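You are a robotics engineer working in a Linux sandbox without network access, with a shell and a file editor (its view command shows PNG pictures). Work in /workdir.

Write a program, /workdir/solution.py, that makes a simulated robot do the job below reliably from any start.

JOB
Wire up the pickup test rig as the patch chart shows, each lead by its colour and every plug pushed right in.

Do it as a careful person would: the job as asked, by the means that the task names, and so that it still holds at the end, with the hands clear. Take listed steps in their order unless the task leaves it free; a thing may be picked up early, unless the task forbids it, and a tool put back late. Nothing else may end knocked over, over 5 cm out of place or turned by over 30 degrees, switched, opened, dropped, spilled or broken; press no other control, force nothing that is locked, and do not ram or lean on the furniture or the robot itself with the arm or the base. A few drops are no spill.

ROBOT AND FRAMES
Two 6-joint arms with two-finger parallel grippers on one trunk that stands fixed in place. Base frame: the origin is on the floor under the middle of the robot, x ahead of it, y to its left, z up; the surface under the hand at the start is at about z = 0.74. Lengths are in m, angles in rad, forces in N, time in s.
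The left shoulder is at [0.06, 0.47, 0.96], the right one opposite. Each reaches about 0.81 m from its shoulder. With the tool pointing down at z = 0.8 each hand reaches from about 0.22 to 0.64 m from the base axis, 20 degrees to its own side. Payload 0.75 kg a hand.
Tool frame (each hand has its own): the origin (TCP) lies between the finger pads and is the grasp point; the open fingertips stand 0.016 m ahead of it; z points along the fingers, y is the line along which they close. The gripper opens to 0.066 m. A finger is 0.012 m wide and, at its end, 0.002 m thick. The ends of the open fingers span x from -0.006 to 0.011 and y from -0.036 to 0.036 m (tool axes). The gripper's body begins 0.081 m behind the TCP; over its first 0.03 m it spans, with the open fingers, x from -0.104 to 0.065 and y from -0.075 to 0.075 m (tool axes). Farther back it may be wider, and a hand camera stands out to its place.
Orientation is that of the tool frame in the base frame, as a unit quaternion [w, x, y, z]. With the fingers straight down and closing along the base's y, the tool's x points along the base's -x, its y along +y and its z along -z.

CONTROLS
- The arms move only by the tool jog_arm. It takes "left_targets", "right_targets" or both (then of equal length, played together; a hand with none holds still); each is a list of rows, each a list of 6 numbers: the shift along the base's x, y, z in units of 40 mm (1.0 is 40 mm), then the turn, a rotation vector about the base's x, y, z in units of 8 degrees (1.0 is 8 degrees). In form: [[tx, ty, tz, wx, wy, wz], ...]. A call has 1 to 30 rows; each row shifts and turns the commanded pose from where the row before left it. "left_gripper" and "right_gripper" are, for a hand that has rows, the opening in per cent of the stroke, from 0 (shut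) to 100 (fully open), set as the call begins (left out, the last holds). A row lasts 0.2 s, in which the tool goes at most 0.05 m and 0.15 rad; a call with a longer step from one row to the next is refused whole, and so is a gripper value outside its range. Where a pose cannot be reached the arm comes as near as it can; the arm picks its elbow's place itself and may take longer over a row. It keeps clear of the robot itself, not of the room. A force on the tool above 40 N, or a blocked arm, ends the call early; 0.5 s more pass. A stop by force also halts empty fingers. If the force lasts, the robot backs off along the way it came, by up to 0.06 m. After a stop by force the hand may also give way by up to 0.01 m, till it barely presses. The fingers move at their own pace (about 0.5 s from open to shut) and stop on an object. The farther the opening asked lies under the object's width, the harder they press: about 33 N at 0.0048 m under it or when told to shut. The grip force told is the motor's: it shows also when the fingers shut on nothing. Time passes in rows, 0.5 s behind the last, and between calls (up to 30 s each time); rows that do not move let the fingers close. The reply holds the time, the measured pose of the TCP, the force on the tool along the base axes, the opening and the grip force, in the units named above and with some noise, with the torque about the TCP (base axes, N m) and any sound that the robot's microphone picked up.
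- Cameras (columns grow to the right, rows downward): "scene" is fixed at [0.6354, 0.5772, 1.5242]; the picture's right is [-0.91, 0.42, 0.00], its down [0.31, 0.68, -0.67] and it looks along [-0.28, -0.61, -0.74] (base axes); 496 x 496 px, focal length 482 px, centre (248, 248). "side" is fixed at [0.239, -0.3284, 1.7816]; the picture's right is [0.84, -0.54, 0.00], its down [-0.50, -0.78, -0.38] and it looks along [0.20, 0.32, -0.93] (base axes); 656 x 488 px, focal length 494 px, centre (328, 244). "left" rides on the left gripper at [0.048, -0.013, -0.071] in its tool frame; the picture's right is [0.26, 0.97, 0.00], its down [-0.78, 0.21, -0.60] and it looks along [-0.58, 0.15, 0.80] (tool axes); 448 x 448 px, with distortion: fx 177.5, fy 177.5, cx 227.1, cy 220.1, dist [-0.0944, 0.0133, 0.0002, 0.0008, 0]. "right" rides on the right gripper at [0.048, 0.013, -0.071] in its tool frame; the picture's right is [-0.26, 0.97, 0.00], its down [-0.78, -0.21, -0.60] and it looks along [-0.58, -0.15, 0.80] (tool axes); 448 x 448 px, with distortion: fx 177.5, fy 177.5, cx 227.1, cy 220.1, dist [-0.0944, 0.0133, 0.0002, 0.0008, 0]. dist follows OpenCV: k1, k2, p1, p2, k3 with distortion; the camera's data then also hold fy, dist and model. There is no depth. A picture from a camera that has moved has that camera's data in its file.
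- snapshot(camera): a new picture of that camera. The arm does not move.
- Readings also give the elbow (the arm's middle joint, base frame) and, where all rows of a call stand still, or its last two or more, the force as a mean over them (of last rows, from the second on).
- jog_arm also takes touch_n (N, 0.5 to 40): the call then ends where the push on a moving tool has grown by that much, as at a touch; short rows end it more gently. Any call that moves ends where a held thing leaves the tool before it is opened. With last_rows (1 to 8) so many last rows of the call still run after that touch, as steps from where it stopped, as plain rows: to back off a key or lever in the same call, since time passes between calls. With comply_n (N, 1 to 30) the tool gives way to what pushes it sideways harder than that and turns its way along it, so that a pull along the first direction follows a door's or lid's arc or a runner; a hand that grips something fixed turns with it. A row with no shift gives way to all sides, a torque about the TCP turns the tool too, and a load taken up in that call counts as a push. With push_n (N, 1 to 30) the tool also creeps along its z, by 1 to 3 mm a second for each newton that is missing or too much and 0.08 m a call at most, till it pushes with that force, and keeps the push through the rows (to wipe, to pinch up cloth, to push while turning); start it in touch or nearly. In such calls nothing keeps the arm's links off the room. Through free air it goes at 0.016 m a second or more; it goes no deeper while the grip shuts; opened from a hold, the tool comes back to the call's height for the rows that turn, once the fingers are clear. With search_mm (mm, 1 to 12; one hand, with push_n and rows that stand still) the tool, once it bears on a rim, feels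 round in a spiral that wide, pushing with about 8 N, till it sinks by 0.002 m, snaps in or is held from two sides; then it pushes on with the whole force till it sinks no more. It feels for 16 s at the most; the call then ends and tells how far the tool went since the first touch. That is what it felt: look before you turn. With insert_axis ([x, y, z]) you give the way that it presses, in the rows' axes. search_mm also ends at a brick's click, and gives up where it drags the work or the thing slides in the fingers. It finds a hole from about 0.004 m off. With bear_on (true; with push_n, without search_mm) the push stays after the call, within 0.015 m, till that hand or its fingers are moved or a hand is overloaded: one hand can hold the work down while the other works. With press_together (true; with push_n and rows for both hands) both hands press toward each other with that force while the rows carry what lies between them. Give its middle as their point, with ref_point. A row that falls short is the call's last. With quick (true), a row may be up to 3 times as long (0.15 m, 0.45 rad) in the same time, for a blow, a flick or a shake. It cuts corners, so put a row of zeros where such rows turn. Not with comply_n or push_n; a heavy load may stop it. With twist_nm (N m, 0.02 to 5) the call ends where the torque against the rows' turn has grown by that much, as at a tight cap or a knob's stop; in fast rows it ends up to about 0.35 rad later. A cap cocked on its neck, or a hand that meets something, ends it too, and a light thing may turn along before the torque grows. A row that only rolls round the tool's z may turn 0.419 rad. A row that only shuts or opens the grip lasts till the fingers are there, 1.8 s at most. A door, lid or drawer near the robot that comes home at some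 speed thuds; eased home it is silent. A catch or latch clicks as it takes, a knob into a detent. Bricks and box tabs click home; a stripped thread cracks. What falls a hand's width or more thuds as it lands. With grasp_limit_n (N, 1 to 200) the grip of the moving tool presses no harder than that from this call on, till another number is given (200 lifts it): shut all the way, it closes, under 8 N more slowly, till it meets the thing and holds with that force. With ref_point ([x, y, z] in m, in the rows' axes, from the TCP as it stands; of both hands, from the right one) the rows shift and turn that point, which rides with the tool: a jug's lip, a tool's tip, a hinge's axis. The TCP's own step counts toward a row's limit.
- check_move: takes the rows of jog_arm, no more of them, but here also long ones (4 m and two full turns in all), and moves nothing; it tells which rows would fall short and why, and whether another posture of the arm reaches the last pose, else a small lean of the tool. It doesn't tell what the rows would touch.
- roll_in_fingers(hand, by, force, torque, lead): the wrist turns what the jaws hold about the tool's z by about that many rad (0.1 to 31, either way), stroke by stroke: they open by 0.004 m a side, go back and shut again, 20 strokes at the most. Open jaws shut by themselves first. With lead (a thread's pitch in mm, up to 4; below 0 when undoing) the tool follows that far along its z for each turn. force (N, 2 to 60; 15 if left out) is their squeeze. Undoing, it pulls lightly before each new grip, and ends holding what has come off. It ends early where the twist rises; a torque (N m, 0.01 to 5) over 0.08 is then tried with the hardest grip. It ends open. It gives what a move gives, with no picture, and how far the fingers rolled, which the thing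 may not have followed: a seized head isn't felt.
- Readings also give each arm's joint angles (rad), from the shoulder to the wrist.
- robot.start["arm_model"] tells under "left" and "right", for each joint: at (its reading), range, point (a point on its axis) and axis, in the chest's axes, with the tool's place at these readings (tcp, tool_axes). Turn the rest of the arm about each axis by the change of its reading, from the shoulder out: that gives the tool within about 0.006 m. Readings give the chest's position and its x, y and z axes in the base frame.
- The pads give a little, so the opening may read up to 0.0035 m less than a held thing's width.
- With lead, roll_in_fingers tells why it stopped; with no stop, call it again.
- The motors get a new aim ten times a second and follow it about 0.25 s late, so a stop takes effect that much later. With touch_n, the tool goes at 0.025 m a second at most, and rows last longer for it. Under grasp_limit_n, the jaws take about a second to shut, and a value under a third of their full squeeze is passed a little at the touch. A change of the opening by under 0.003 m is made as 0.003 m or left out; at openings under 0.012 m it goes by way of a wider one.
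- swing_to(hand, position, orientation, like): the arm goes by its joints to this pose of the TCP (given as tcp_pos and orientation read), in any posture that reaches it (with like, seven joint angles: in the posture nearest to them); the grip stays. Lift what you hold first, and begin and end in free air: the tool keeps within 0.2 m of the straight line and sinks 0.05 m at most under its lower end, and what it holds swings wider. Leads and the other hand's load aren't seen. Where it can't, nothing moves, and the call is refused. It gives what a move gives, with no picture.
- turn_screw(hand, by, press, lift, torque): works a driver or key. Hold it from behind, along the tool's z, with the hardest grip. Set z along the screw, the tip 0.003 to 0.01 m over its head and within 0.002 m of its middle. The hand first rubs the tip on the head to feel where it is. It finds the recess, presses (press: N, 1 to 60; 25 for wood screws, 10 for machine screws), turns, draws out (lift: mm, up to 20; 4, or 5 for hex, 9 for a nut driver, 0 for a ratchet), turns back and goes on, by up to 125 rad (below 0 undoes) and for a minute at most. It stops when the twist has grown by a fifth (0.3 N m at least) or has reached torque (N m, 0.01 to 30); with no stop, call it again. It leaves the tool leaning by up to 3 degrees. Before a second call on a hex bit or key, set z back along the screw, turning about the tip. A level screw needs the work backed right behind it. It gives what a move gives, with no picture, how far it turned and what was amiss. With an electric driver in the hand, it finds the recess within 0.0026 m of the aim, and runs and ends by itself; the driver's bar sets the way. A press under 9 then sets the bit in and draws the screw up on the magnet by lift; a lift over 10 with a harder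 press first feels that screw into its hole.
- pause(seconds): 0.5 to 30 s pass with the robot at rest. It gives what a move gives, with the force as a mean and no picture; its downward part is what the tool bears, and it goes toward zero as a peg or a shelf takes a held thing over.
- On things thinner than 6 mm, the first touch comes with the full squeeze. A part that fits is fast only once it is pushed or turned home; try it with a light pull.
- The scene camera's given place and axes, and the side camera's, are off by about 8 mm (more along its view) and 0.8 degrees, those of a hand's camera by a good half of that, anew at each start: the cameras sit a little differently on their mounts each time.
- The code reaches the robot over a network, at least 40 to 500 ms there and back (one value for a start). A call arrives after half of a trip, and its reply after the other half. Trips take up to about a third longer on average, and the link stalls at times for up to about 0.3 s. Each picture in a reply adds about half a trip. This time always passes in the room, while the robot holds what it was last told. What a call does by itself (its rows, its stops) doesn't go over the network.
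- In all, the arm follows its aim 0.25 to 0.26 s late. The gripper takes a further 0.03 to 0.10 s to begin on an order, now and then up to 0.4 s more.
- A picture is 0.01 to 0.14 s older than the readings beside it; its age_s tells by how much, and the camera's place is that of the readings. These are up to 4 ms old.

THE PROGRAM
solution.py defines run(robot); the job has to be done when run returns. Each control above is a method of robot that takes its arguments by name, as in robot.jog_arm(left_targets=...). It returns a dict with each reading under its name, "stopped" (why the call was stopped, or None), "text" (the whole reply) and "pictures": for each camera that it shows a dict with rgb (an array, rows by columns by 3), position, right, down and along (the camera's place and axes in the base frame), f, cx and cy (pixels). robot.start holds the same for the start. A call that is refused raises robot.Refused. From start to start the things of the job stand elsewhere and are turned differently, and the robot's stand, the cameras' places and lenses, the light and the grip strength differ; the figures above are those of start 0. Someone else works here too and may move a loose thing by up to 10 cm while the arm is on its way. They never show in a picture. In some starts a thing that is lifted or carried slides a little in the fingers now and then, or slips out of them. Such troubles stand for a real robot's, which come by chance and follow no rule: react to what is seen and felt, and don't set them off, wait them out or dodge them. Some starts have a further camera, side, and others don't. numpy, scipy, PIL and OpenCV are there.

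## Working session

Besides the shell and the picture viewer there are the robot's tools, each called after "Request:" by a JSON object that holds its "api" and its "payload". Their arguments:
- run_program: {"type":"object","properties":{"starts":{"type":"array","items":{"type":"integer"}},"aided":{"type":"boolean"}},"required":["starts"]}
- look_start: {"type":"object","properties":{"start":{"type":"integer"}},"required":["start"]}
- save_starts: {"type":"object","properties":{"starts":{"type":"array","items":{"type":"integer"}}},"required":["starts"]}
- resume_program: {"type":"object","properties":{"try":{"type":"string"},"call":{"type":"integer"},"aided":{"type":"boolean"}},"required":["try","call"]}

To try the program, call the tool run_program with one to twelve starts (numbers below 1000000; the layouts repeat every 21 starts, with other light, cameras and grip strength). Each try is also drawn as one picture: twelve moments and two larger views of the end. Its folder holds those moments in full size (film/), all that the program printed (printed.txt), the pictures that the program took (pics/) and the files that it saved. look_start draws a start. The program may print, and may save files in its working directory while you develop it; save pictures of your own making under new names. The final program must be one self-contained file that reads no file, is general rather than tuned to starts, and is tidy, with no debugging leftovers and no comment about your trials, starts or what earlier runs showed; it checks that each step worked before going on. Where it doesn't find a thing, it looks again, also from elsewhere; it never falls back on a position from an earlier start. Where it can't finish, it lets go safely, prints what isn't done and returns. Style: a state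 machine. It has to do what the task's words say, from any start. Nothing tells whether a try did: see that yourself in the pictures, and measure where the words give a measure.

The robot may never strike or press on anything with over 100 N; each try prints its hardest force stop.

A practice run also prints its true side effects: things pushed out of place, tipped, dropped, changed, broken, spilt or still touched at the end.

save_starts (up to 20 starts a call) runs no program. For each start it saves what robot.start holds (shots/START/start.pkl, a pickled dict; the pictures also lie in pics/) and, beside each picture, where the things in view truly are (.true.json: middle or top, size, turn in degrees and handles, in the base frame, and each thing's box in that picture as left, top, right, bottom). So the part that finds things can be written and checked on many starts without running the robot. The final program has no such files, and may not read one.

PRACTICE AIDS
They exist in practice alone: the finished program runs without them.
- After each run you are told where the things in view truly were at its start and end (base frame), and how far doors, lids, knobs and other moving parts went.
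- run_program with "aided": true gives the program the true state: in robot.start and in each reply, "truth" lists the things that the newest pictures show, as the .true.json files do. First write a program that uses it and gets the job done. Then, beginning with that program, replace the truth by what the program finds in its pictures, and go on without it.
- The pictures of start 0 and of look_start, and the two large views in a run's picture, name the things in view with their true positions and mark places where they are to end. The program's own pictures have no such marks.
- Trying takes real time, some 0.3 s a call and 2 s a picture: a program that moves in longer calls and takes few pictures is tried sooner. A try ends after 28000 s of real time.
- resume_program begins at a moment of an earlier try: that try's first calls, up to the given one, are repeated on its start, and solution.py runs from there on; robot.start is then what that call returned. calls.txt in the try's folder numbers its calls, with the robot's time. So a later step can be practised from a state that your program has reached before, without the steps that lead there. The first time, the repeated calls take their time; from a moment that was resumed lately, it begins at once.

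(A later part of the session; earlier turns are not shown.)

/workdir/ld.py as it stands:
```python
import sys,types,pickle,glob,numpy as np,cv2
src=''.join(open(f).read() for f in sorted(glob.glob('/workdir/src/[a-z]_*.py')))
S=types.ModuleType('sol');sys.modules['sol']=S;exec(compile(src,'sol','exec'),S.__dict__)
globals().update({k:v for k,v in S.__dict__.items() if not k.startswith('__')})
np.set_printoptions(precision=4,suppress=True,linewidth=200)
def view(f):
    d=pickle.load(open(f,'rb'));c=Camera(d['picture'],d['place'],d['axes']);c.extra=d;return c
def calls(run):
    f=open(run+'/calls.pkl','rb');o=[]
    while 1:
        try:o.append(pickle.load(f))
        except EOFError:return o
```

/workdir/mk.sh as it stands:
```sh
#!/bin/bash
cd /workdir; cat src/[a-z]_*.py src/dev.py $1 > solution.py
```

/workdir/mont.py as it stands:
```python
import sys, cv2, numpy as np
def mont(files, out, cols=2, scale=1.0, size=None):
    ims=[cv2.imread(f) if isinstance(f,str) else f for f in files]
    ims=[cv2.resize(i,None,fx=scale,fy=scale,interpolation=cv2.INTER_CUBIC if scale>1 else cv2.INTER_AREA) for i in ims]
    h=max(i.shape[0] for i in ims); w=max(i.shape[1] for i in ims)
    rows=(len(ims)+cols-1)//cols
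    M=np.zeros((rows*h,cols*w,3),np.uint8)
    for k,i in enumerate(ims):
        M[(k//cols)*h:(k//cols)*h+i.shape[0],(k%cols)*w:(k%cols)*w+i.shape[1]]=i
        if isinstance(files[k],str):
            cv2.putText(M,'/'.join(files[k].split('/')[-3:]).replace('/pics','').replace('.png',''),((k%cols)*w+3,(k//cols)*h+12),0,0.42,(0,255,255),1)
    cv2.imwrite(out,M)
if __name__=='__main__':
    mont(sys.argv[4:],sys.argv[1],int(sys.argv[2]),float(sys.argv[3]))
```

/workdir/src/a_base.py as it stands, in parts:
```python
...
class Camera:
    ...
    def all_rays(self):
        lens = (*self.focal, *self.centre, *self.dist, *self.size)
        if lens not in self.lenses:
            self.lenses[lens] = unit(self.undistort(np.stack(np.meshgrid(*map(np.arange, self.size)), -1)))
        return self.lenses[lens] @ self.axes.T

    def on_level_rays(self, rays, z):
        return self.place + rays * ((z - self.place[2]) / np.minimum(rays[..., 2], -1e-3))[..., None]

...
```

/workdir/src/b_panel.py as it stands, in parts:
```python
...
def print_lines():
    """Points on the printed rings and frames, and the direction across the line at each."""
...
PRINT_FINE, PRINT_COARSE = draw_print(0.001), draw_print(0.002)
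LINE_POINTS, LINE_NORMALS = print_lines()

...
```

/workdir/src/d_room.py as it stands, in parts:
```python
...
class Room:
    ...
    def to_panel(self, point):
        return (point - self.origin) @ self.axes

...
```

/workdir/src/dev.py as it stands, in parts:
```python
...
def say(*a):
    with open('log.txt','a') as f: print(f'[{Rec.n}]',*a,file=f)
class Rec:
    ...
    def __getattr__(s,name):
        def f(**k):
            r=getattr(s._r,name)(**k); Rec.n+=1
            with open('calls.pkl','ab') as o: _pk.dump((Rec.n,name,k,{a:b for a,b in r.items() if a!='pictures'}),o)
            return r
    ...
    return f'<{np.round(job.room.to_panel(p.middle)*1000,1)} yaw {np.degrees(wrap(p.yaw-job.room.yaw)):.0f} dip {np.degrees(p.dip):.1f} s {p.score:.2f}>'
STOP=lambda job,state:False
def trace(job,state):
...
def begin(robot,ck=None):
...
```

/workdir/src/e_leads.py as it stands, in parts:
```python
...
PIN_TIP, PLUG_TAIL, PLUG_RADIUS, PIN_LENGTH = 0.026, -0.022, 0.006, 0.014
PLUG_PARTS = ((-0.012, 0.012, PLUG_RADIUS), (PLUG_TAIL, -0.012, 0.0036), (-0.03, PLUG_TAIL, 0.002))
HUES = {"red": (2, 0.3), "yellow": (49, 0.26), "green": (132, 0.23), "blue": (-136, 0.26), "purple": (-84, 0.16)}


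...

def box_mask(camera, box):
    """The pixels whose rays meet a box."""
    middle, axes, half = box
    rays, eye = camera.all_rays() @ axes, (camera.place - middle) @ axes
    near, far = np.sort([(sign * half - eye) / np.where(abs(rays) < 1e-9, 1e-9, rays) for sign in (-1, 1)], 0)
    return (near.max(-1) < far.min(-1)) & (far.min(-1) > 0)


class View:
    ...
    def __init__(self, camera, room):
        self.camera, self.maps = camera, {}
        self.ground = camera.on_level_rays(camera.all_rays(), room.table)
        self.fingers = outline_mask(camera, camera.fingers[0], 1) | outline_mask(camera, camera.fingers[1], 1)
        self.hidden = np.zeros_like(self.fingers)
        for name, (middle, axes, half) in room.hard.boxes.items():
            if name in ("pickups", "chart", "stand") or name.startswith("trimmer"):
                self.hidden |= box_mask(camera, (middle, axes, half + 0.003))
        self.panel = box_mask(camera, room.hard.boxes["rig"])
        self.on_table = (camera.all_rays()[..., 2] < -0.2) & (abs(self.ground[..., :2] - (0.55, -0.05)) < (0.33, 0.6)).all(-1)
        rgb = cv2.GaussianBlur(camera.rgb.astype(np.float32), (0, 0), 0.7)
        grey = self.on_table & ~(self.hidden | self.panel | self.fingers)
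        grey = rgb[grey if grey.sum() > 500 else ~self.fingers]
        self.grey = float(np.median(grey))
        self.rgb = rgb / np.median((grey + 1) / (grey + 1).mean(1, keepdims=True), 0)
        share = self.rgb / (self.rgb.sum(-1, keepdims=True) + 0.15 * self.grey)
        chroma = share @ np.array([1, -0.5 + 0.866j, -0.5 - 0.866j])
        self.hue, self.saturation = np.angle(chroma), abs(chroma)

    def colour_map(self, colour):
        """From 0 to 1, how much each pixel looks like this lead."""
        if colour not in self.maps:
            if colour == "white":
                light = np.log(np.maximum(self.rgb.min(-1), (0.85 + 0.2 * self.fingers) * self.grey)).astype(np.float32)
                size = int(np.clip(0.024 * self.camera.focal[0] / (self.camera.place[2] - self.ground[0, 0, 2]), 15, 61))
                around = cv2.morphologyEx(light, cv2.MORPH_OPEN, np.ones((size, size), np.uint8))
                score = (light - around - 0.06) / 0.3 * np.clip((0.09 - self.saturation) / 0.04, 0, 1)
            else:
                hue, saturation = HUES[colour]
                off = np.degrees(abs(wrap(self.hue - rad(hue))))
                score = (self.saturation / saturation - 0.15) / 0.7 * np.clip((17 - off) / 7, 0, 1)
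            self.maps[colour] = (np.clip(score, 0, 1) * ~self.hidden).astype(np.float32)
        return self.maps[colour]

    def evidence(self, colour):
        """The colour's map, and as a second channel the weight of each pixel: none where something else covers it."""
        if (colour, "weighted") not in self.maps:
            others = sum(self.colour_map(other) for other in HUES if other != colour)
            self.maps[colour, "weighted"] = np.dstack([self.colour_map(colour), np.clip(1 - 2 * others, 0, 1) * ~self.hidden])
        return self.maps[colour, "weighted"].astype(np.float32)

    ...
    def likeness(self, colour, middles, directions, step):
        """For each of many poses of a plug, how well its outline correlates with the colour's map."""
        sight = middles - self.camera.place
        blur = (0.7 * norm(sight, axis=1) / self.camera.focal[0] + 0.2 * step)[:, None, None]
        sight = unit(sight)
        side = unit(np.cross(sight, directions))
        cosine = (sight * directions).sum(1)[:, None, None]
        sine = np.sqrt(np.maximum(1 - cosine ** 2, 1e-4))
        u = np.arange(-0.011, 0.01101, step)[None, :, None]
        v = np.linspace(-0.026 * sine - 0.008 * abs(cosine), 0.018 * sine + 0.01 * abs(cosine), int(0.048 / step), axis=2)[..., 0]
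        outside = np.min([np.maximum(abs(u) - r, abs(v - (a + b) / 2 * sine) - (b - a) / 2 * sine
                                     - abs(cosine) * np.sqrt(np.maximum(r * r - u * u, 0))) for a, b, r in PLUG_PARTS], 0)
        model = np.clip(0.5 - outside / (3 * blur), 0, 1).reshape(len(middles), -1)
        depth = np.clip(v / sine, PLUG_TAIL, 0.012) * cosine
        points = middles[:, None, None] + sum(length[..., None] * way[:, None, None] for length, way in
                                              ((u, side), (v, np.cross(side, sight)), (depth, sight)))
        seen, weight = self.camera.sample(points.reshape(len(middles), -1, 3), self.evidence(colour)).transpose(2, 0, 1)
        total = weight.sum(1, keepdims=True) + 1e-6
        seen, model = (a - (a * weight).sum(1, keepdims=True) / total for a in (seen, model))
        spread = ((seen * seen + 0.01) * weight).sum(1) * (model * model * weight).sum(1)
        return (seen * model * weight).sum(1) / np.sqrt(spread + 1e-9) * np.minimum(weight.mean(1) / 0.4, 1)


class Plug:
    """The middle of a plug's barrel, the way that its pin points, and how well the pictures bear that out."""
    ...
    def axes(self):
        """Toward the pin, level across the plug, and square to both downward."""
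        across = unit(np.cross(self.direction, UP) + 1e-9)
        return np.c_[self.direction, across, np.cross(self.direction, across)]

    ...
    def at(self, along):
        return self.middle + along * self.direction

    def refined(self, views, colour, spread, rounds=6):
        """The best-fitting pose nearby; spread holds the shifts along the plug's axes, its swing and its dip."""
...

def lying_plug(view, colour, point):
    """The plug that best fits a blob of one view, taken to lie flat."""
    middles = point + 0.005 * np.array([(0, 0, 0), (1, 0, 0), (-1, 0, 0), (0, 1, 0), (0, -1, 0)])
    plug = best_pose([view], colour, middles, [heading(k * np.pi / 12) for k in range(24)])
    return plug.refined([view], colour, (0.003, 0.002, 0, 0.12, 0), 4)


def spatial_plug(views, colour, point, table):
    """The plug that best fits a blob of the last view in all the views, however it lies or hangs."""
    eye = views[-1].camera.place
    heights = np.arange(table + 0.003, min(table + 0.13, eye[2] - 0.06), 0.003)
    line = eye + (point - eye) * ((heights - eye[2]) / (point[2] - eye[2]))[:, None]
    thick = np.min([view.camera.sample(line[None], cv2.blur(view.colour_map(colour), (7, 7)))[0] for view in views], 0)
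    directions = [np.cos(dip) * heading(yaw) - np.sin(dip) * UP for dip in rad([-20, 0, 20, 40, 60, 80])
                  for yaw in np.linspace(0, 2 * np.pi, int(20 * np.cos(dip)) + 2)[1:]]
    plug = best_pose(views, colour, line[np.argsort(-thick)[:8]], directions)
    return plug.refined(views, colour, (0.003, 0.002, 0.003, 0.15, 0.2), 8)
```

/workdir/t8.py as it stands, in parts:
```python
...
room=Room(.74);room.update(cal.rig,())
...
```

View /workdir/v/a.png

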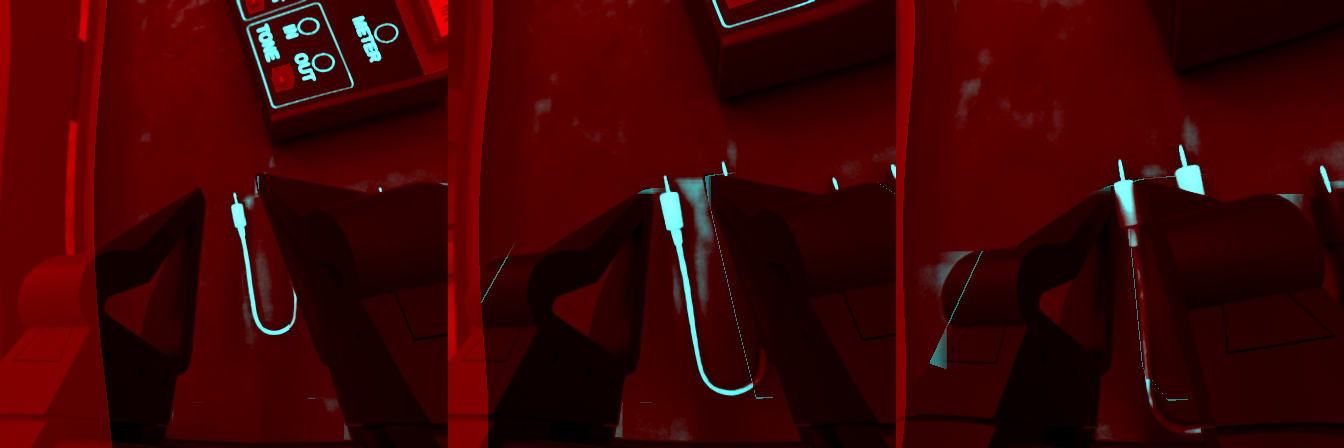

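```bash
cd /workdir && python3 - <<'E'
p='src/e_leads.py';s=open(p).read()
a=s.index('                light = np.log(np.maximum(self.rgb.min(-1)');b=s.index('            else:\n                hue, saturation')
s=s[:a]+'''                score = (self.lightness() - 0.06) / 0.28 * np.clip((0.09 - self.saturation) / 0.04, 0, 1) * ~self.printed
'''+s[b:]
s=s.replace('''    def colour_map(self, colour):''','''    def lightness(self):
        """The logarithm of how much lighter each pixel is than the table round it."""
        light = np.log((self.rgb.mean(-1) + 1) / (self.grey + 1)).astype(np.float32)
        table = (light > np.where(self.fingers, -0.35, -0.6)) & (self.saturation < 0.05) & ~self.panel & ~self.hidden
        size = int(np.clip(0.022 * self.camera.focal[0] / self.height, 15, 45))
        for _ in range(3):
            sums = cv2.blur(cv2.blur(np.dstack([light * table, table]), (size, size)), (size, size))
            above = light - sums[..., 0] / (sums[..., 1] + 0.02)
            table &= above < 0.13
        return above

    def colour_map(self, colour):''')
s=s.replace('''        self.ground = camera.on_level_rays(camera.all_rays(), room.table)
''','''        self.height = camera.place[2] - room.table
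        rays = camera.all_rays()
        ground = camera.on_level_rays(rays, room.table)
        x, y, _ = room.to_panel(camera.on_level_rays(rays, room.origin[2])).astype(np.float32).transpose(2, 0, 1)
        self.printed = cv2.remap(PRINT_MARGIN, 239.5 - 1000 * y, 149.5 - 1000 * x, cv2.INTER_NEAREST) > 0
''')
s=s.replace("(camera.all_rays()[..., 2] < -0.2) & (abs(self.ground[..., :2]","(rays[..., 2] < -0.2) & (abs(ground[..., :2]")
s=s.replace('''            self.maps[colour, "weighted"] = np.dstack([self.colour_map(colour), np.clip(1 - 2 * others, 0, 1) * ~self.hidden])
        return self.maps[colour, "weighted"].astype(np.float32)''','''            weight = np.clip(1 - 2 * others, 0, 1) * ~(self.hidden | self.printed & (colour == "white"))
            self.maps[colour, "weighted"] = np.dstack([self.colour_map(colour), weight]).astype(np.float32)
        return self.maps[colour, "weighted"]''')
s=s.replace('''    rays, eye = camera.all_rays() @ axes, (camera.place - middle) @ axes
    near, far = np.sort([(sign * half - eye) / np.where(abs(rays) < 1e-9, 1e-9, rays) for sign in (-1, 1)], 0)
    return (near.max(-1) < far.min(-1)) & (far.min(-1) > 0)''','''    near, far = 0, np.inf
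    for axis, size in zip(axes.T, half):
        pace = 1 / (rays @ axis + 1e-12)
        centre, reach = (middle - eye) @ axis * pace, size * abs(pace)
        near, far = np.maximum(near, centre - reach), np.minimum(far, centre + reach)
    return near < far''').replace('def box_mask(camera, box):\n    """The pixels whose rays meet a box."""\n    middle, axes, half = box\n','def box_mask(eye, rays, middle, axes, half):\n    """Which of the rays from eye meet a box."""\n')
s=s.replace("box_mask(camera, (middle, axes, half + 0.003))","box_mask(camera.place, rays, middle, axes, half + 0.003)").replace('box_mask(camera, room.hard.boxes["rig"])','box_mask(camera.place, rays, *room.hard.boxes["rig"])')
open(p,'w').write(s)
p='src/b_panel.py';s=open(p).read()
s=s.replace("LINE_POINTS, LINE_NORMALS = print_lines()","PRINT_MARGIN = cv2.dilate((PRINT_FINE > 0.1).astype(np.uint8), np.ones((4, 4), np.uint8))\nLINE_POINTS, LINE_NORMALS = print_lines()")
open(p,'w').write(s)
E
python3 t8.py 2>&1 | head -14
```

```text
[ WARN:0@0.774] global loadsave.cpp:1063 imwrite_ Unsupported depth image for selected encoder is fallbacked to CV_8U.
0037_far [ 0.3856 -0.357   0.7459] 98.47079666570406 0.9326789147445533
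0.11810708045959473 0.012077569961547852 0.03393840789794922
0039_near [ 0.3854 -0.3566  0.7459] 98.47515166477616 0.9365706160077821
0039_near [ 0.3862 -0.362   0.7459] -82.52643499740206 0.7770415644143392
0.046538352966308594 0.012806177139282227 0.05607342720031738
0048_shut [ 0.426  -0.3475  0.7459] -75.0113508318224 0.6099750591298411
0048_shut [ 0.3916 -0.3544  0.7459] -84.80908501095686 0.7177637903908411
0.053473472595214844 0.012950658798217773 0.05553412437438965
[ 0.4263 -0.3464  0.7468] [22.8169 73.2424] 0.4339199315281923 0.12843561172485352
[-0.0821  0.3325  2.0124  0.5351  1.0205  0.5948] 0.036382198333740234
17 0.007376194000244141
SWITCH 1 [('left', (np.float64(0.0), 0)), ('right', (np.float64(0.12), 15))] 0.02
SWITCH 2 [('left', (np.float64(0.0), 0)), ('right', (np.float64(0.04), 0))] 0.02
```

View /workdir/v/a.png

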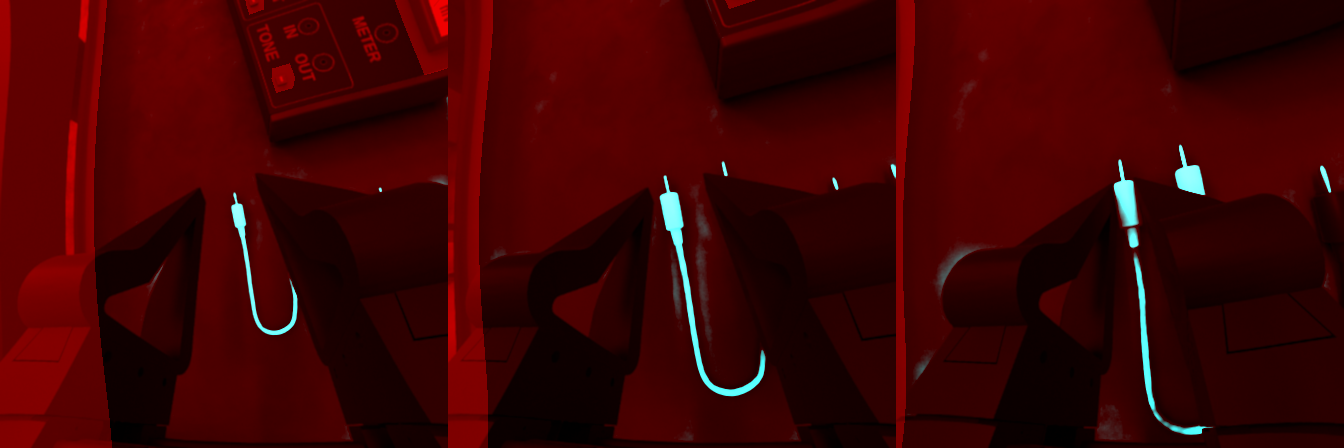

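```bash
cd /workdir && python3 - <<'E'
p='src/e_leads.py';s=open(p).read()
s=s.replace("(-0.03, PLUG_TAIL, 0.002))\n","(-0.03, PLUG_TAIL, 0.002))\nPIN = (0.012, PIN_TIP - 0.002, 0.0016)\n")
s=s.replace("for a, b, r in PLUG_PARTS], 0)","\n                          for a, b, r in PLUG_PARTS + (PIN,) * (colour == \"white\")], 0)").replace("0))) \n","0)))\n")
s=s.replace("0.018 * sine + 0.01 * abs(cosine), int(0.048 / step)","0.02 * sine + 0.01 * abs(cosine), int(0.05 / step)")
s=s.replace('''    return plug.refined([view], colour, (0.003, 0.002, 0, 0.12, 0), 4)''','''    return either_way(plug, [view], colour, (0.003, 0.002, 0, 0.12, 0), 4)''')
s=s.replace('''    return plug.refined(views, colour, (0.003, 0.002, 0.003, 0.15, 0.2), 8)''','''    return either_way(plug, views, colour, (0.003, 0.002, 0.003, 0.15, 0.2), 7)''')
s=s.replace('''def lying_plug(view''','''def either_way(plug, *fit):
    """Refines a plug as it is and turned end for end, and returns the better."""
    return max(plug.refined(*fit), Plug(plug.at(-0.003), -plug.direction).refined(*fit), key=lambda each: each.score)


def lying_plug(view''')
open(p,'w').write(s)
E
python3 t8.py 2>&1 | head -11
cat > e.py <<'E'
STOP=lambda job,state: len(job.seated)>=2 or sum(job.setbacks.values())>=3
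def run(robot): begin(robot)
E
./mk.sh e.py
```

```text
[ WARN:0@0.980] global loadsave.cpp:1063 imwrite_ Unsupported depth image for selected encoder is fallbacked to CV_8U.
0037_far [ 0.3857 -0.3569  0.7459] 98.44206749381078 0.9528761733861486
0.1303412914276123 0.013031005859375 0.056851863861083984
0039_near [ 0.3854 -0.357   0.7459] 98.26145150204049 0.9570091879729696
0039_near [ 0.3853 -0.358   0.7459] 98.89037157336342 0.9439230597950036
0.04851245880126953 0.013486623764038086 0.10268497467041016
0048_shut [ 0.4261 -0.3478  0.7459] -75.67561230520462 0.5859256025196014
0048_shut [ 0.392  -0.3544  0.7459] 97.4580498515828 0.8173946218843785
0.04996848106384277 0.013567686080932617 0.10454583168029785
[ 0.4275 -0.3451  0.7409] [21.9407 72.6727] 0.4414270528213849 0.199599027633667
[-0.0821  0.3325  2.0124  0.5351  1.0205  0.5948] 0.03820657730102539
```

Request:
{"api": "run_program", "payload": {"starts": [0]}}

```text
start 0: the program did not end by itself; ended at 21797 s after 12195 calls; force stops 0; side effects: red patch b is still touched; picture: runs/021_start0/film.png
truly, at the start (base frame, m): red patch lead middle [0.343, 0.244, 0.743]; red plug middle [0.291, 0.176, 0.746], turned 67.0 degrees; red plug middle [0.328, 0.16, 0.746], turned 66.0 degrees; white patch lead middle [0.425, -0.431, 0.743]; white plug middle [0.394, -0.352, 0.746], turned 98.0 degrees; white plug middle [0.433, -0.346, 0.746], turned 98.0 degrees; blue patch lead middle [0.405, 0.277, 0.743]; blue plug middle [0.372, 0.197, 0.746], turned 82.0 degrees; blue plug middle [0.412, 0.191, 0.746], turned 81.0 degrees; green patch lead middle [0.535, -0.442, 0.743]; green plug middle [0.503, -0.363, 0.746], turned 98.0 degrees; green plug middle [0.543, -0.356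, 0.746], turned 99.0 degrees; yellow patch lead middle [0.567, 0.285, 0.743]; yellow plug middle [0.56, 0.2, 0.746], turned 99.0 degrees; yellow plug middle [0.6, 0.206, 0.746], turned 98.0 degrees; purple patch lead middle [0.674, -0.419, 0.743]
truly, at the end (base frame, m): red patch lead middle [0.353, 0.073, 0.801]; red plug middle [0.425, 0.092, 0.792], turned -11.0 degrees; red plug middle [0.292, 0.15, 0.751], turned 0.0 degrees; white patch lead middle [0.425, -0.431, 0.743]; white plug middle [0.394, -0.352, 0.746], turned 98.0 degrees; white plug middle [0.433, -0.346, 0.746], turned 98.0 degrees; blue patch lead middle [0.405, 0.277, 0.743]; blue plug middle [0.372, 0.197, 0.746], turned 132.0 degrees; blue plug middle [0.412, 0.191, 0.746], turned 81.0 degrees; green patch lead middle [0.535, -0.442, 0.743]; green plug middle [0.503, -0.363, 0.746], turned 98.0 degrees; green plug middle [0.543, -0.356, 0.746], turned 99.0 degrees; yellow patch lead middle [0.567, 0.285, 0.743]; yellow plug middle [0.56, 0.2, 0.746], turned 99.0 degrees; yellow plug middle [0.6, 0.206, 0.746], turned 98.0 degrees; purple patch lead middle [0.674, -0.419, 0.743]
```

```bash
cd /workdir && head -c 9000 runs/021_start0/log.txt; ls runs/021_start0/views | head -50
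```

```text
[0] == start None None right t 0.0 real 0 cpu 0
[2] == calibrate None None right t 6.1 real 5 cpu 0
[35] cal [ 0.4837 -0.0677  0.7822  0.1784] [(8, array([-0.0126,  0.0006, -0.0028,  0.0537,  0.0175,  0.0604]), array([ 0.0083,  0.0018, -0.0044, -0.0091,  0.0034, -0.0015])), (8, array([-0.0035,  0.0007,  0.0021, -0.0111,  0.0382, -0.0115]), array([-0.0019, -0.0013,  0.0001,  0.0129, -0.0001, -0.0001]))]
[35] == read_chart None None right t 82.2 real 80 cpu 4
[39] == survey None None right t 90.0 real 88 cpu 4
[48] survey {'white': array([ 0.425 , -0.3513,  0.7462]), 'green': array([ 0.5351, -0.364 ,  0.7462]), 'purple': array([ 0.6172, -0.3581,  0.7462]), 'red': array([0.3245, 0.1576, 0.7462]), 'blue': array([0.369 , 0.1949, 0.7462]), 'yellow': array([0.5563, 0.1967, 0.7462])} Counter({'purple': np.float64(0.7312634482233495), 'blue': np.float64(0.7271656045378372), 'green': np.float64(0.7153059955110947), 'red': np.float64(0.7133457102762066), 'white': np.float64(0.7026525304061533), 'yellow': np.float64(0.6791883746370111)})
[48] == choose None None left t 110.7 real 108 cpu 6
[48] == find red SWITCH 1 left t 110.7 real 108 cpu 6
[50] guesses [(array([0.2881, 0.1739, 0.7462]), -115, np.float64(0.96)), (array([0.3247, 0.1577, 0.7462]), -114, np.float64(0.96))]
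[52] plugs ['<[-149.3  272.8  -35.6] yaw -124 dip -2.7 s 0.95>', '<[-116.4  250.4  -35.8] yaw -125 dip -2.5 s 0.95>']
[52] == plan red SWITCH 1 left t 116.8 real 115 cpu 6
[52] plan <[-149.3  272.8  -35.6] yaw -124 dip -0.0 s 0.95> left [40.  0.] False None
[52] == pick red SWITCH 1 left t 116.8 real 115 cpu 6
[54] before <[-149.6  272.4  -35.6] yaw -124 dip -0.0 s 0.97> shift [ 0.483  -0.0539 -0.    ]
[57] touch True [ 1.0677 -1.6636  0.6054] z [-0.7888  1.11   -2.4137]
[58] width 0.0108 32.8 [-0.7081  1.2009 -2.4371]
[59] held [22.2505  0.4394 31.6119] [0.766  0.012  0.6427] 0.84 shift [ 1.5481  0.1285 -0.    ] stereo [-0.6857 -1.2464 -2.5142]
[60] == carry red SWITCH 1 left t 133.2 real 132 cpu 7
[60] way 0.0 yaw -1 [ 1.1155  0.6369  1.632  -1.1228  0.9531  2.0343]
[62] == aim red SWITCH 1 left t 141.1 real 148 cpu 7
[66] hole True [-0.1503 -0.4247 -0.1091]
[74] peck 0 miss [-0.0069  0.3456 -0.5906] depths [-3.5906 -0.3315  0.974   1.0364  1.041 ] at 2.0565760416206746 -2.2649376928161247
[82] peck 1 miss [ 0.484  -0.7662  0.9212] depths [-2.0788  1.7188  2.2822  3.699   4.623 ] at 2.5026392399844437 0.4952969851483726
[82] == push red SWITCH 1 left t 185.2 real 228 cpu 7
[83] push 0 at [ 0.1 -0.1 -4.7] rot [-0.2 -0.1  0.2] [-8.5, 10.5, 8.9] 0
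[84] push 3 at [-0.1  0.1 -7.4] rot [-0.1  0.2  0.1] [-3.5, 7.4, 6.9] 0
[85] push 3.5 at [-0.1  0.2 -8.7] rot [-0.1  0.2  0.2] [-4.9, 6.4, 8.6] 0
[86] push 4.0 at [ 0.   0.2 -9.1] rot [-0.1  0.1  0.2] [-6.5, 4.5, 11.3] 0
[87] push 7.0 at [ 0.1  0.  -9.7] rot [-0.1  0.1  0.1] [-4.6, 2.2, 14.2] 0
[88] push 10.0 at [ -0.    0.1 -10.4] rot [-0.2  0.2  0.3] [-3.6, 9.3, 16.7] 0
[89] push 10.5 at [ -0.2   0.  -14.4] rot [-0.2  0.5  0.3] [-1.6, 5.4, 13.1] 1
[90] last [  0.   -0.  -14.5]
[91] == release red SWITCH 1 left t 199.6 real 252 cpu 7
[94] SEATED SWITCH 1 [-1.2868 -0.2495 11.9808] 0.95
[95] == choose red SWITCH 1 left t 203.4 real 258 cpu 7
[95] == find red NECK left t 203.4 real 258 cpu 7
[97] guesses []
[99] guesses []
[101] guesses [(array([ 0.3566, -0.0218,  0.7882]), -165, np.float64(0.93))]
[103] plugs ['<[-109.7   63.5  -19.1] yaw -161 dip 50.7 s 0.95>']
[103] == plan red NECK left t 215.4 real 271 cpu 8
[103] plan <[-109.7   63.5  -19.1] yaw -161 dip 50.7 s 0.95> left [30. 20.] False <[-155.  240.  -36.] yaw 80 dip -0.0 s 0.00>
[103] == pick red NECK left t 215.4 real 271 cpu 8
[105] before <[-110.    63.3  -19.6] yaw -161 dip 50.7 s 0.90> shift [ 0.5784 -0.0984  0.    ]
[108] touch False [ 0.7609  0.6707 -0.0703] z [-0.7609 -0.6707  0.0703]
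[109] width 0.0108 32.5 [-0.3677 -1.6028 -0.8654]
[110] == lay_down red NECK left t 231.1 real 288 cpu 8
[115] == find red NECK left t 241.9 real 312 cpu 8
[117] guesses [(array([0.3211, 0.1121, 0.7462]), 126, np.float64(0.93)), (array([0.3564, 0.0581, 0.7882]), 112, np.float64(0.63))]
[119] plugs ['<[-128.8  207.1  -33. ] yaw 116 dip 18.3 s 0.95>']
[119] == plan red NECK left t 247.6 real 319 cpu 9
[119] plan <[-128.8  207.1  -33. ] yaw 116 dip 18.3 s 0.95> left [0. 0.] False <[-155.  240.  -36.] yaw 80 dip -0.0 s 0.00>
[119] == pick red NECK left t 247.6 real 320 cpu 9
[121] before <[-128.5  205.9  -32.6] yaw 116 dip 18.3 s 0.94> shift [-1.2576 -0.2162 -0.    ]
[124] touch True [-0.1336 -1.7763  0.8557] z [0.7216 0.7417 3.0385]
[125] width 0.0102 32.9 [0.4048 1.6142 2.8967]
[126] == lay_down red NECK left t 263.0 real 336 cpu 9
[131] == find red NECK left t 272.2 real 355 cpu 9
[133] guesses [(array([0.3229, 0.1127, 0.7462]), 123, np.float64(0.93)), (array([ 0.4421, -0.0609,  0.7882]), -12, np.float64(0.76)), (array([ 0.5032, -0.0189,  0.7882]), 179, np.float64(0.74)), (array([0.3531, 0.0699, 0.7882]), 110, np.float64(0.64))]
[135] plugs ['<[-127.1  208.3  -34. ] yaw 115 dip 13.0 s 0.94>']
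[135] == plan red NECK left t 277.1 real 362 cpu 10
[135] plan <[-127.1  208.3  -34. ] yaw 115 dip 13.0 s 0.94> left [0. 0.] False <[-155.  240.  -36.] yaw 80 dip -0.0 s 0.00>
[135] == pick red NECK left t 277.1 real 362 cpu 10
[137] before <[-126.9  207.6  -33.9] yaw 115 dip 13.0 s 0.94> shift [-0.7334 -0.1382 -0.    ]
[141] touch True [ 0.1097 -0.3918  0.0567] z [ 0.0841  0.2265 -0.2619]
[142] width 0.0102 33.0 [ 0.4296 -0.3741  0.3656]
[143] == lay_down red NECK left t 293.9 real 380 cpu 10
[148] == find red NECK left t 302.4 real 397 cpu 10
[150] guesses [(array([0.3203, 0.1133, 0.7462]), 124, np.float64(0.94)), (array([ 0.4438, -0.0566,  0.7882]), -6, np.float64(0.79)), (array([ 0.5043, -0.0146,  0.7882]), 177, np.float64(0.77))]
[152] plugs ['<[-129.4  208.7  -34.4] yaw 116 dip 12.7 s 0.95>']
[152] == plan red NECK left t 307.3 real 403 cpu 11
[152] plan <[-129.4  208.7  -34.4] yaw 116 dip 12.7 s 0.95> left [0. 0.] False <[-155.  240.  -36.] yaw 80 dip -0.0 s 0.00>
[152] == pick red NECK left t 307.3 real 403 cpu 11
[154] before <[-129.   208.   -34.2] yaw 116 dip 12.7 s 0.94> shift [-0.8914  0.0514 -0.    ]
[158] touch True [-1.7164  0.1868  0.03  ] z [ 1.589  -0.5523  2.8235]
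[159] width 0.0102 33.4 [ 1.4396 -0.033   2.7498]
[160] == lay_down red NECK left t 323.6 real 422 cpu 11
[165] == find red NECK left t 332.2 real 440 cpu 11
[167] guesses [(array([0.322 , 0.1142, 0.7462]), 124, np.float64(0.94)), (array([ 0.4451, -0.0558,  0.7882]), -2, np.float64(0.81)), (array([ 0.5045, -0.0128,  0.7882]), 174, np.float64(0.79))]
[169] plugs ['<[-127.7  209.4  -34.4] yaw 115 dip 11.3 s 0.94>']
[169] == plan red NECK left t 337.1 real 446 cpu 12
[169] plan <[-127.7  209.4  -34.4] yaw 115 dip 11.3 s 0.94> left [0. 0.] False <[-155.  240.  -36.] yaw 80 dip -0.0 s 0.00>
[169] == pick red NECK left t 337.1 real 447 cpu 12
[171] before <[-127.3  208.8  -34.3] yaw 115 dip 11.3 s 0.94> shift [-0.7055  0.0331 -0.    ]
[176] touch True [ 0.3481 -1.2647  0.8282] z [0.2077 0.5014 3.4849]
[177] width 0.0102 33.2 [0.1266 0.6594 3.6138]
[178] == lay_down red NECK left t 356.2 real 465 cpu 12
[183] == find red NECK left t 364.9 real 482 cpu 12
[185] guesses [(array([0.322 , 0.1149, 0.7462]), 123, np.float64(0.94)), (array([ 0.442 , -0.0558,  0.7882]), -7, np.float64(0.78)), (array([ 0.5028, -0.0157,  0.7882]), 176, np.float64(0.75))]
[187] plugs ['<[-127.5  209.9  -34.4] yaw 115 dip 11.8 s 0.95>']
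[187] == plan red NECK left t 369.8 real 489 cpu 12
[187] plan <[-127.5  209.9  -34.4] yaw 115 dip 11.8 s 0.95> left [0. 0.] False <[-155.  240.  -36.] yaw 80 dip -0.0 s 0.00>
[187] == pick red NECK left t 369.8 real 489 cpu 13
[189] before <[-127.2  209.5  -34.3] yaw 115 dip 11.8 s 0.94> shift [-0.516   0.0851  0.    ]
[193] touch True [ 0.8493  0.4537 -0.2616] z [-0.2885  0.6581 -0.2493]
[194] width 0.0102 33.2 [-0.5389  0.5632 -0.2642]
[195] == lay_down red NECK left t 386.8 real 506 cpu 13
[200] == find red NECK left t 395.5 real 524 cpu 13
[202] guesses [(array([0.3221, 0.1146, 0.7462]), 123, np.float64(0.93)), (array([ 0.4385, -0.0552,  0.7882]), -13, np.float64(0.75)), (array([ 0.5005, -0.0166,  0.7882]), -177, np.float64(0.7)), (array([0.3684, 0.0235, 0.7882]), -73, np.float64(0.6))]
[204] plugs ['<[-127.5  210.1  -33.7] yaw 115 dip 11.1 s 0.94>']
[204] == plan red NECK left t 400.4 real 530 cpu 13
[204] plan <[-127.5  210.1  -33.7] yaw 115 dip 11.1 s 0.94> left [0. 0.] False <[-155.  240.  -36.] yaw 80 dip -0.0 s 0.00>
[204] == pick red NECK left t 400.4 real 531 cpu 13
[206] before <[-127.   209.7  -33.6] yaw 114 dip 11.1 s 0.94> shift [-0.5441  0.2751 -0.    ]
[210] touch True [ 0.6051 -0.73   -0.6926] z [ 0.5279 -0.7744  4.3015]
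[211] width 0.0102 32.9 [ 0.1262 -0.3166  4.2734]
[212] == lay_down red NECK left t 416.8 real 545 cpu 14
[217] == find red NECK left t 425.2 real 557 cpu 14
[219] guesses [(array([0.3229, 0.1166, 0.7462]), 123, np.float64(0.94)), (array([ 0.4359, -0.0511,  0.7882]), -14, np.float64(0.0037_None_chart.pkl
0037_None_chart.png
0039_None_chart.pkl
0039_None_chart.png
0041_None_survey.pkl
0041_None_survey.png
0043_None_survey.pkl
0043_None_survey.png
0046_None_survey.pkl
0046_None_survey.png
0048_None_survey.pkl
0048_None_survey.png
0050_red_wide.pkl
0050_red_wide.png
0052_red_close.pkl
0052_red_close.png
0054_red_before.pkl
0054_red_before.png
0059_red_shut.pkl
0059_red_shut.png
0066_red_hover.pkl
0066_red_hover.png
0094_red_seated.pkl
0094_red_seated.png
0095_scene.png
0097_red_wide.pkl
0097_red_wide.png
0099_red_wide.pkl
0099_red_wide.png
0101_red_wide.pkl
0101_red_wide.png
0103_red_close.pkl
0103_red_close.png
0105_red_before.pkl
0105_red_before.png
0117_red_wide.pkl
0117_red_wide.png
0119_red_close.pkl
0119_red_close.png
0121_red_before.pkl
0121_red_before.png
0133_red_wide.pkl
0133_red_wide.png
0135_red_close.pkl
0135_red_close.png
0137_red_before.pkl
0137_red_before.png
0150_red_wide.pkl
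0150_red_wide.png
0152_red_close.pkl
```

View /workdir/runs/021_start0/film.png

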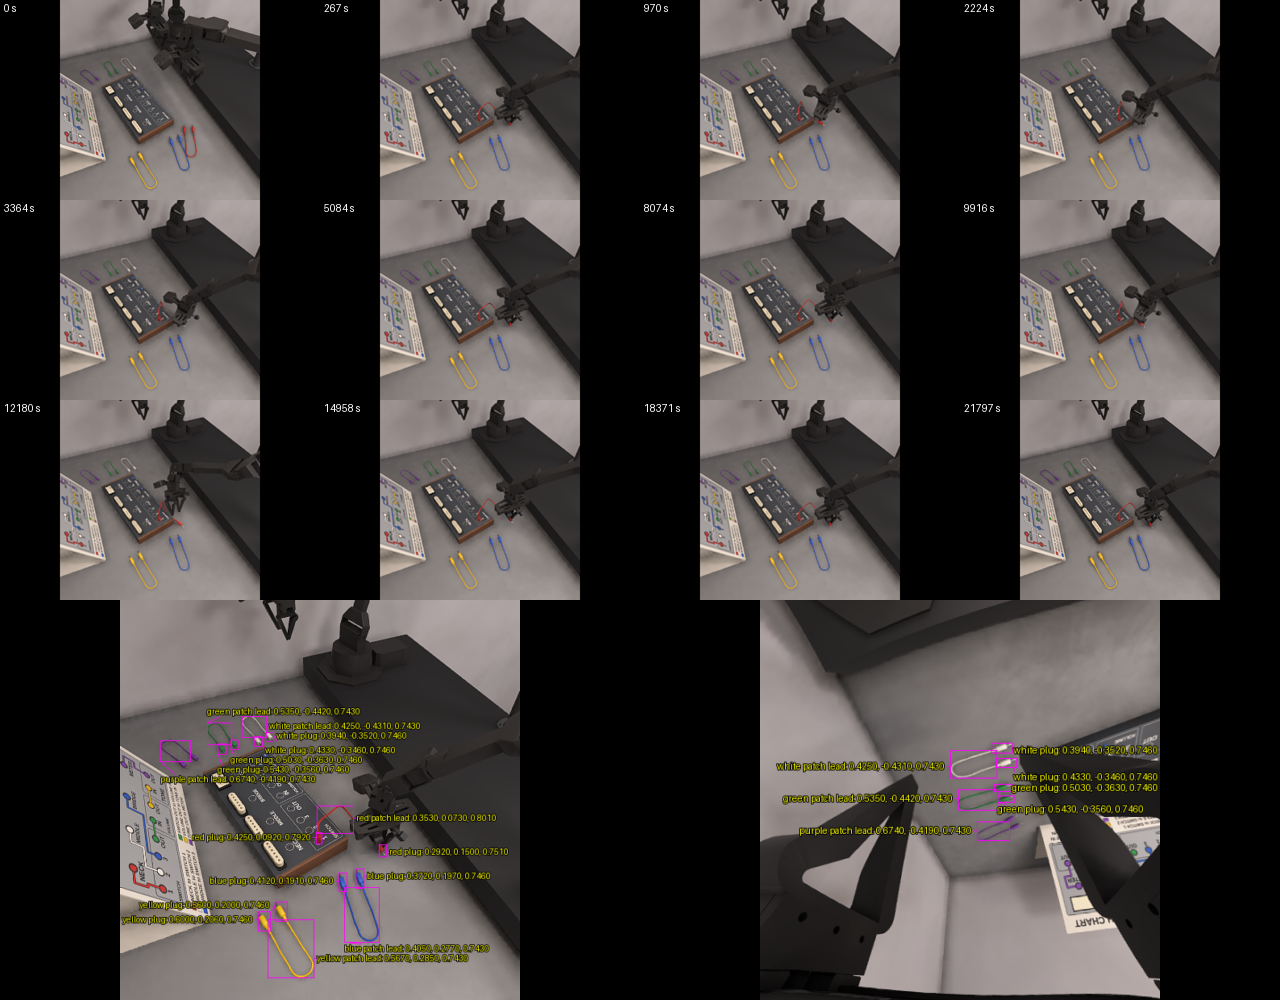

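```bash
cd /workdir && du -sh runs/021_start0; df -h . | tail -1; cd runs/021_start0; ls; ls pics | head -3; for d in views ck; do ls $d | awk -F'[_.]' '$1+0>300' | sed "s|^|$d/|" | xargs rm -f; done; ls pics | sort -n | tail -n +80 | sed 's|^|pics/|' | xargs rm -f; du -sh .; cd ../..
python3 - <<'E'
p='src/dev.py';s=open(p).read()
s=s.replace("            r=getattr(s._r,name)(**k); Rec.n+=1","            if _tm.time()-_t0>LIMIT: say('REAL TIME LIMIT'); raise SystemExit\n            r=getattr(s._r,name)(**k); Rec.n+=1")
s=s.replace("STOP=lambda job,state:False","LIMIT=600\nSTOP=lambda job,state:False")
open(p,'w').write(s)
E
V=runs/021_start0/views; python3 mont.py v/a.png 4 1 $V/0059*.png $V/0066*.png $V/0094*.png $V/0095*.png $V/0097*.png $V/0101*.png $V/0103*.png $V/0105*.png $V/0117*.png $V/0119*.png $V/0037*.png $V/0039*.png
```

```text
2.3G	runs/021_start0
/dev/vda        252G  4.4G   77G   6% /
calls.pkl
calls.txt
ck
film
film.png
log.txt
pics
printed.txt
solution.py
views
000_left.json
000_left.png
000_right.json
82M	.
```

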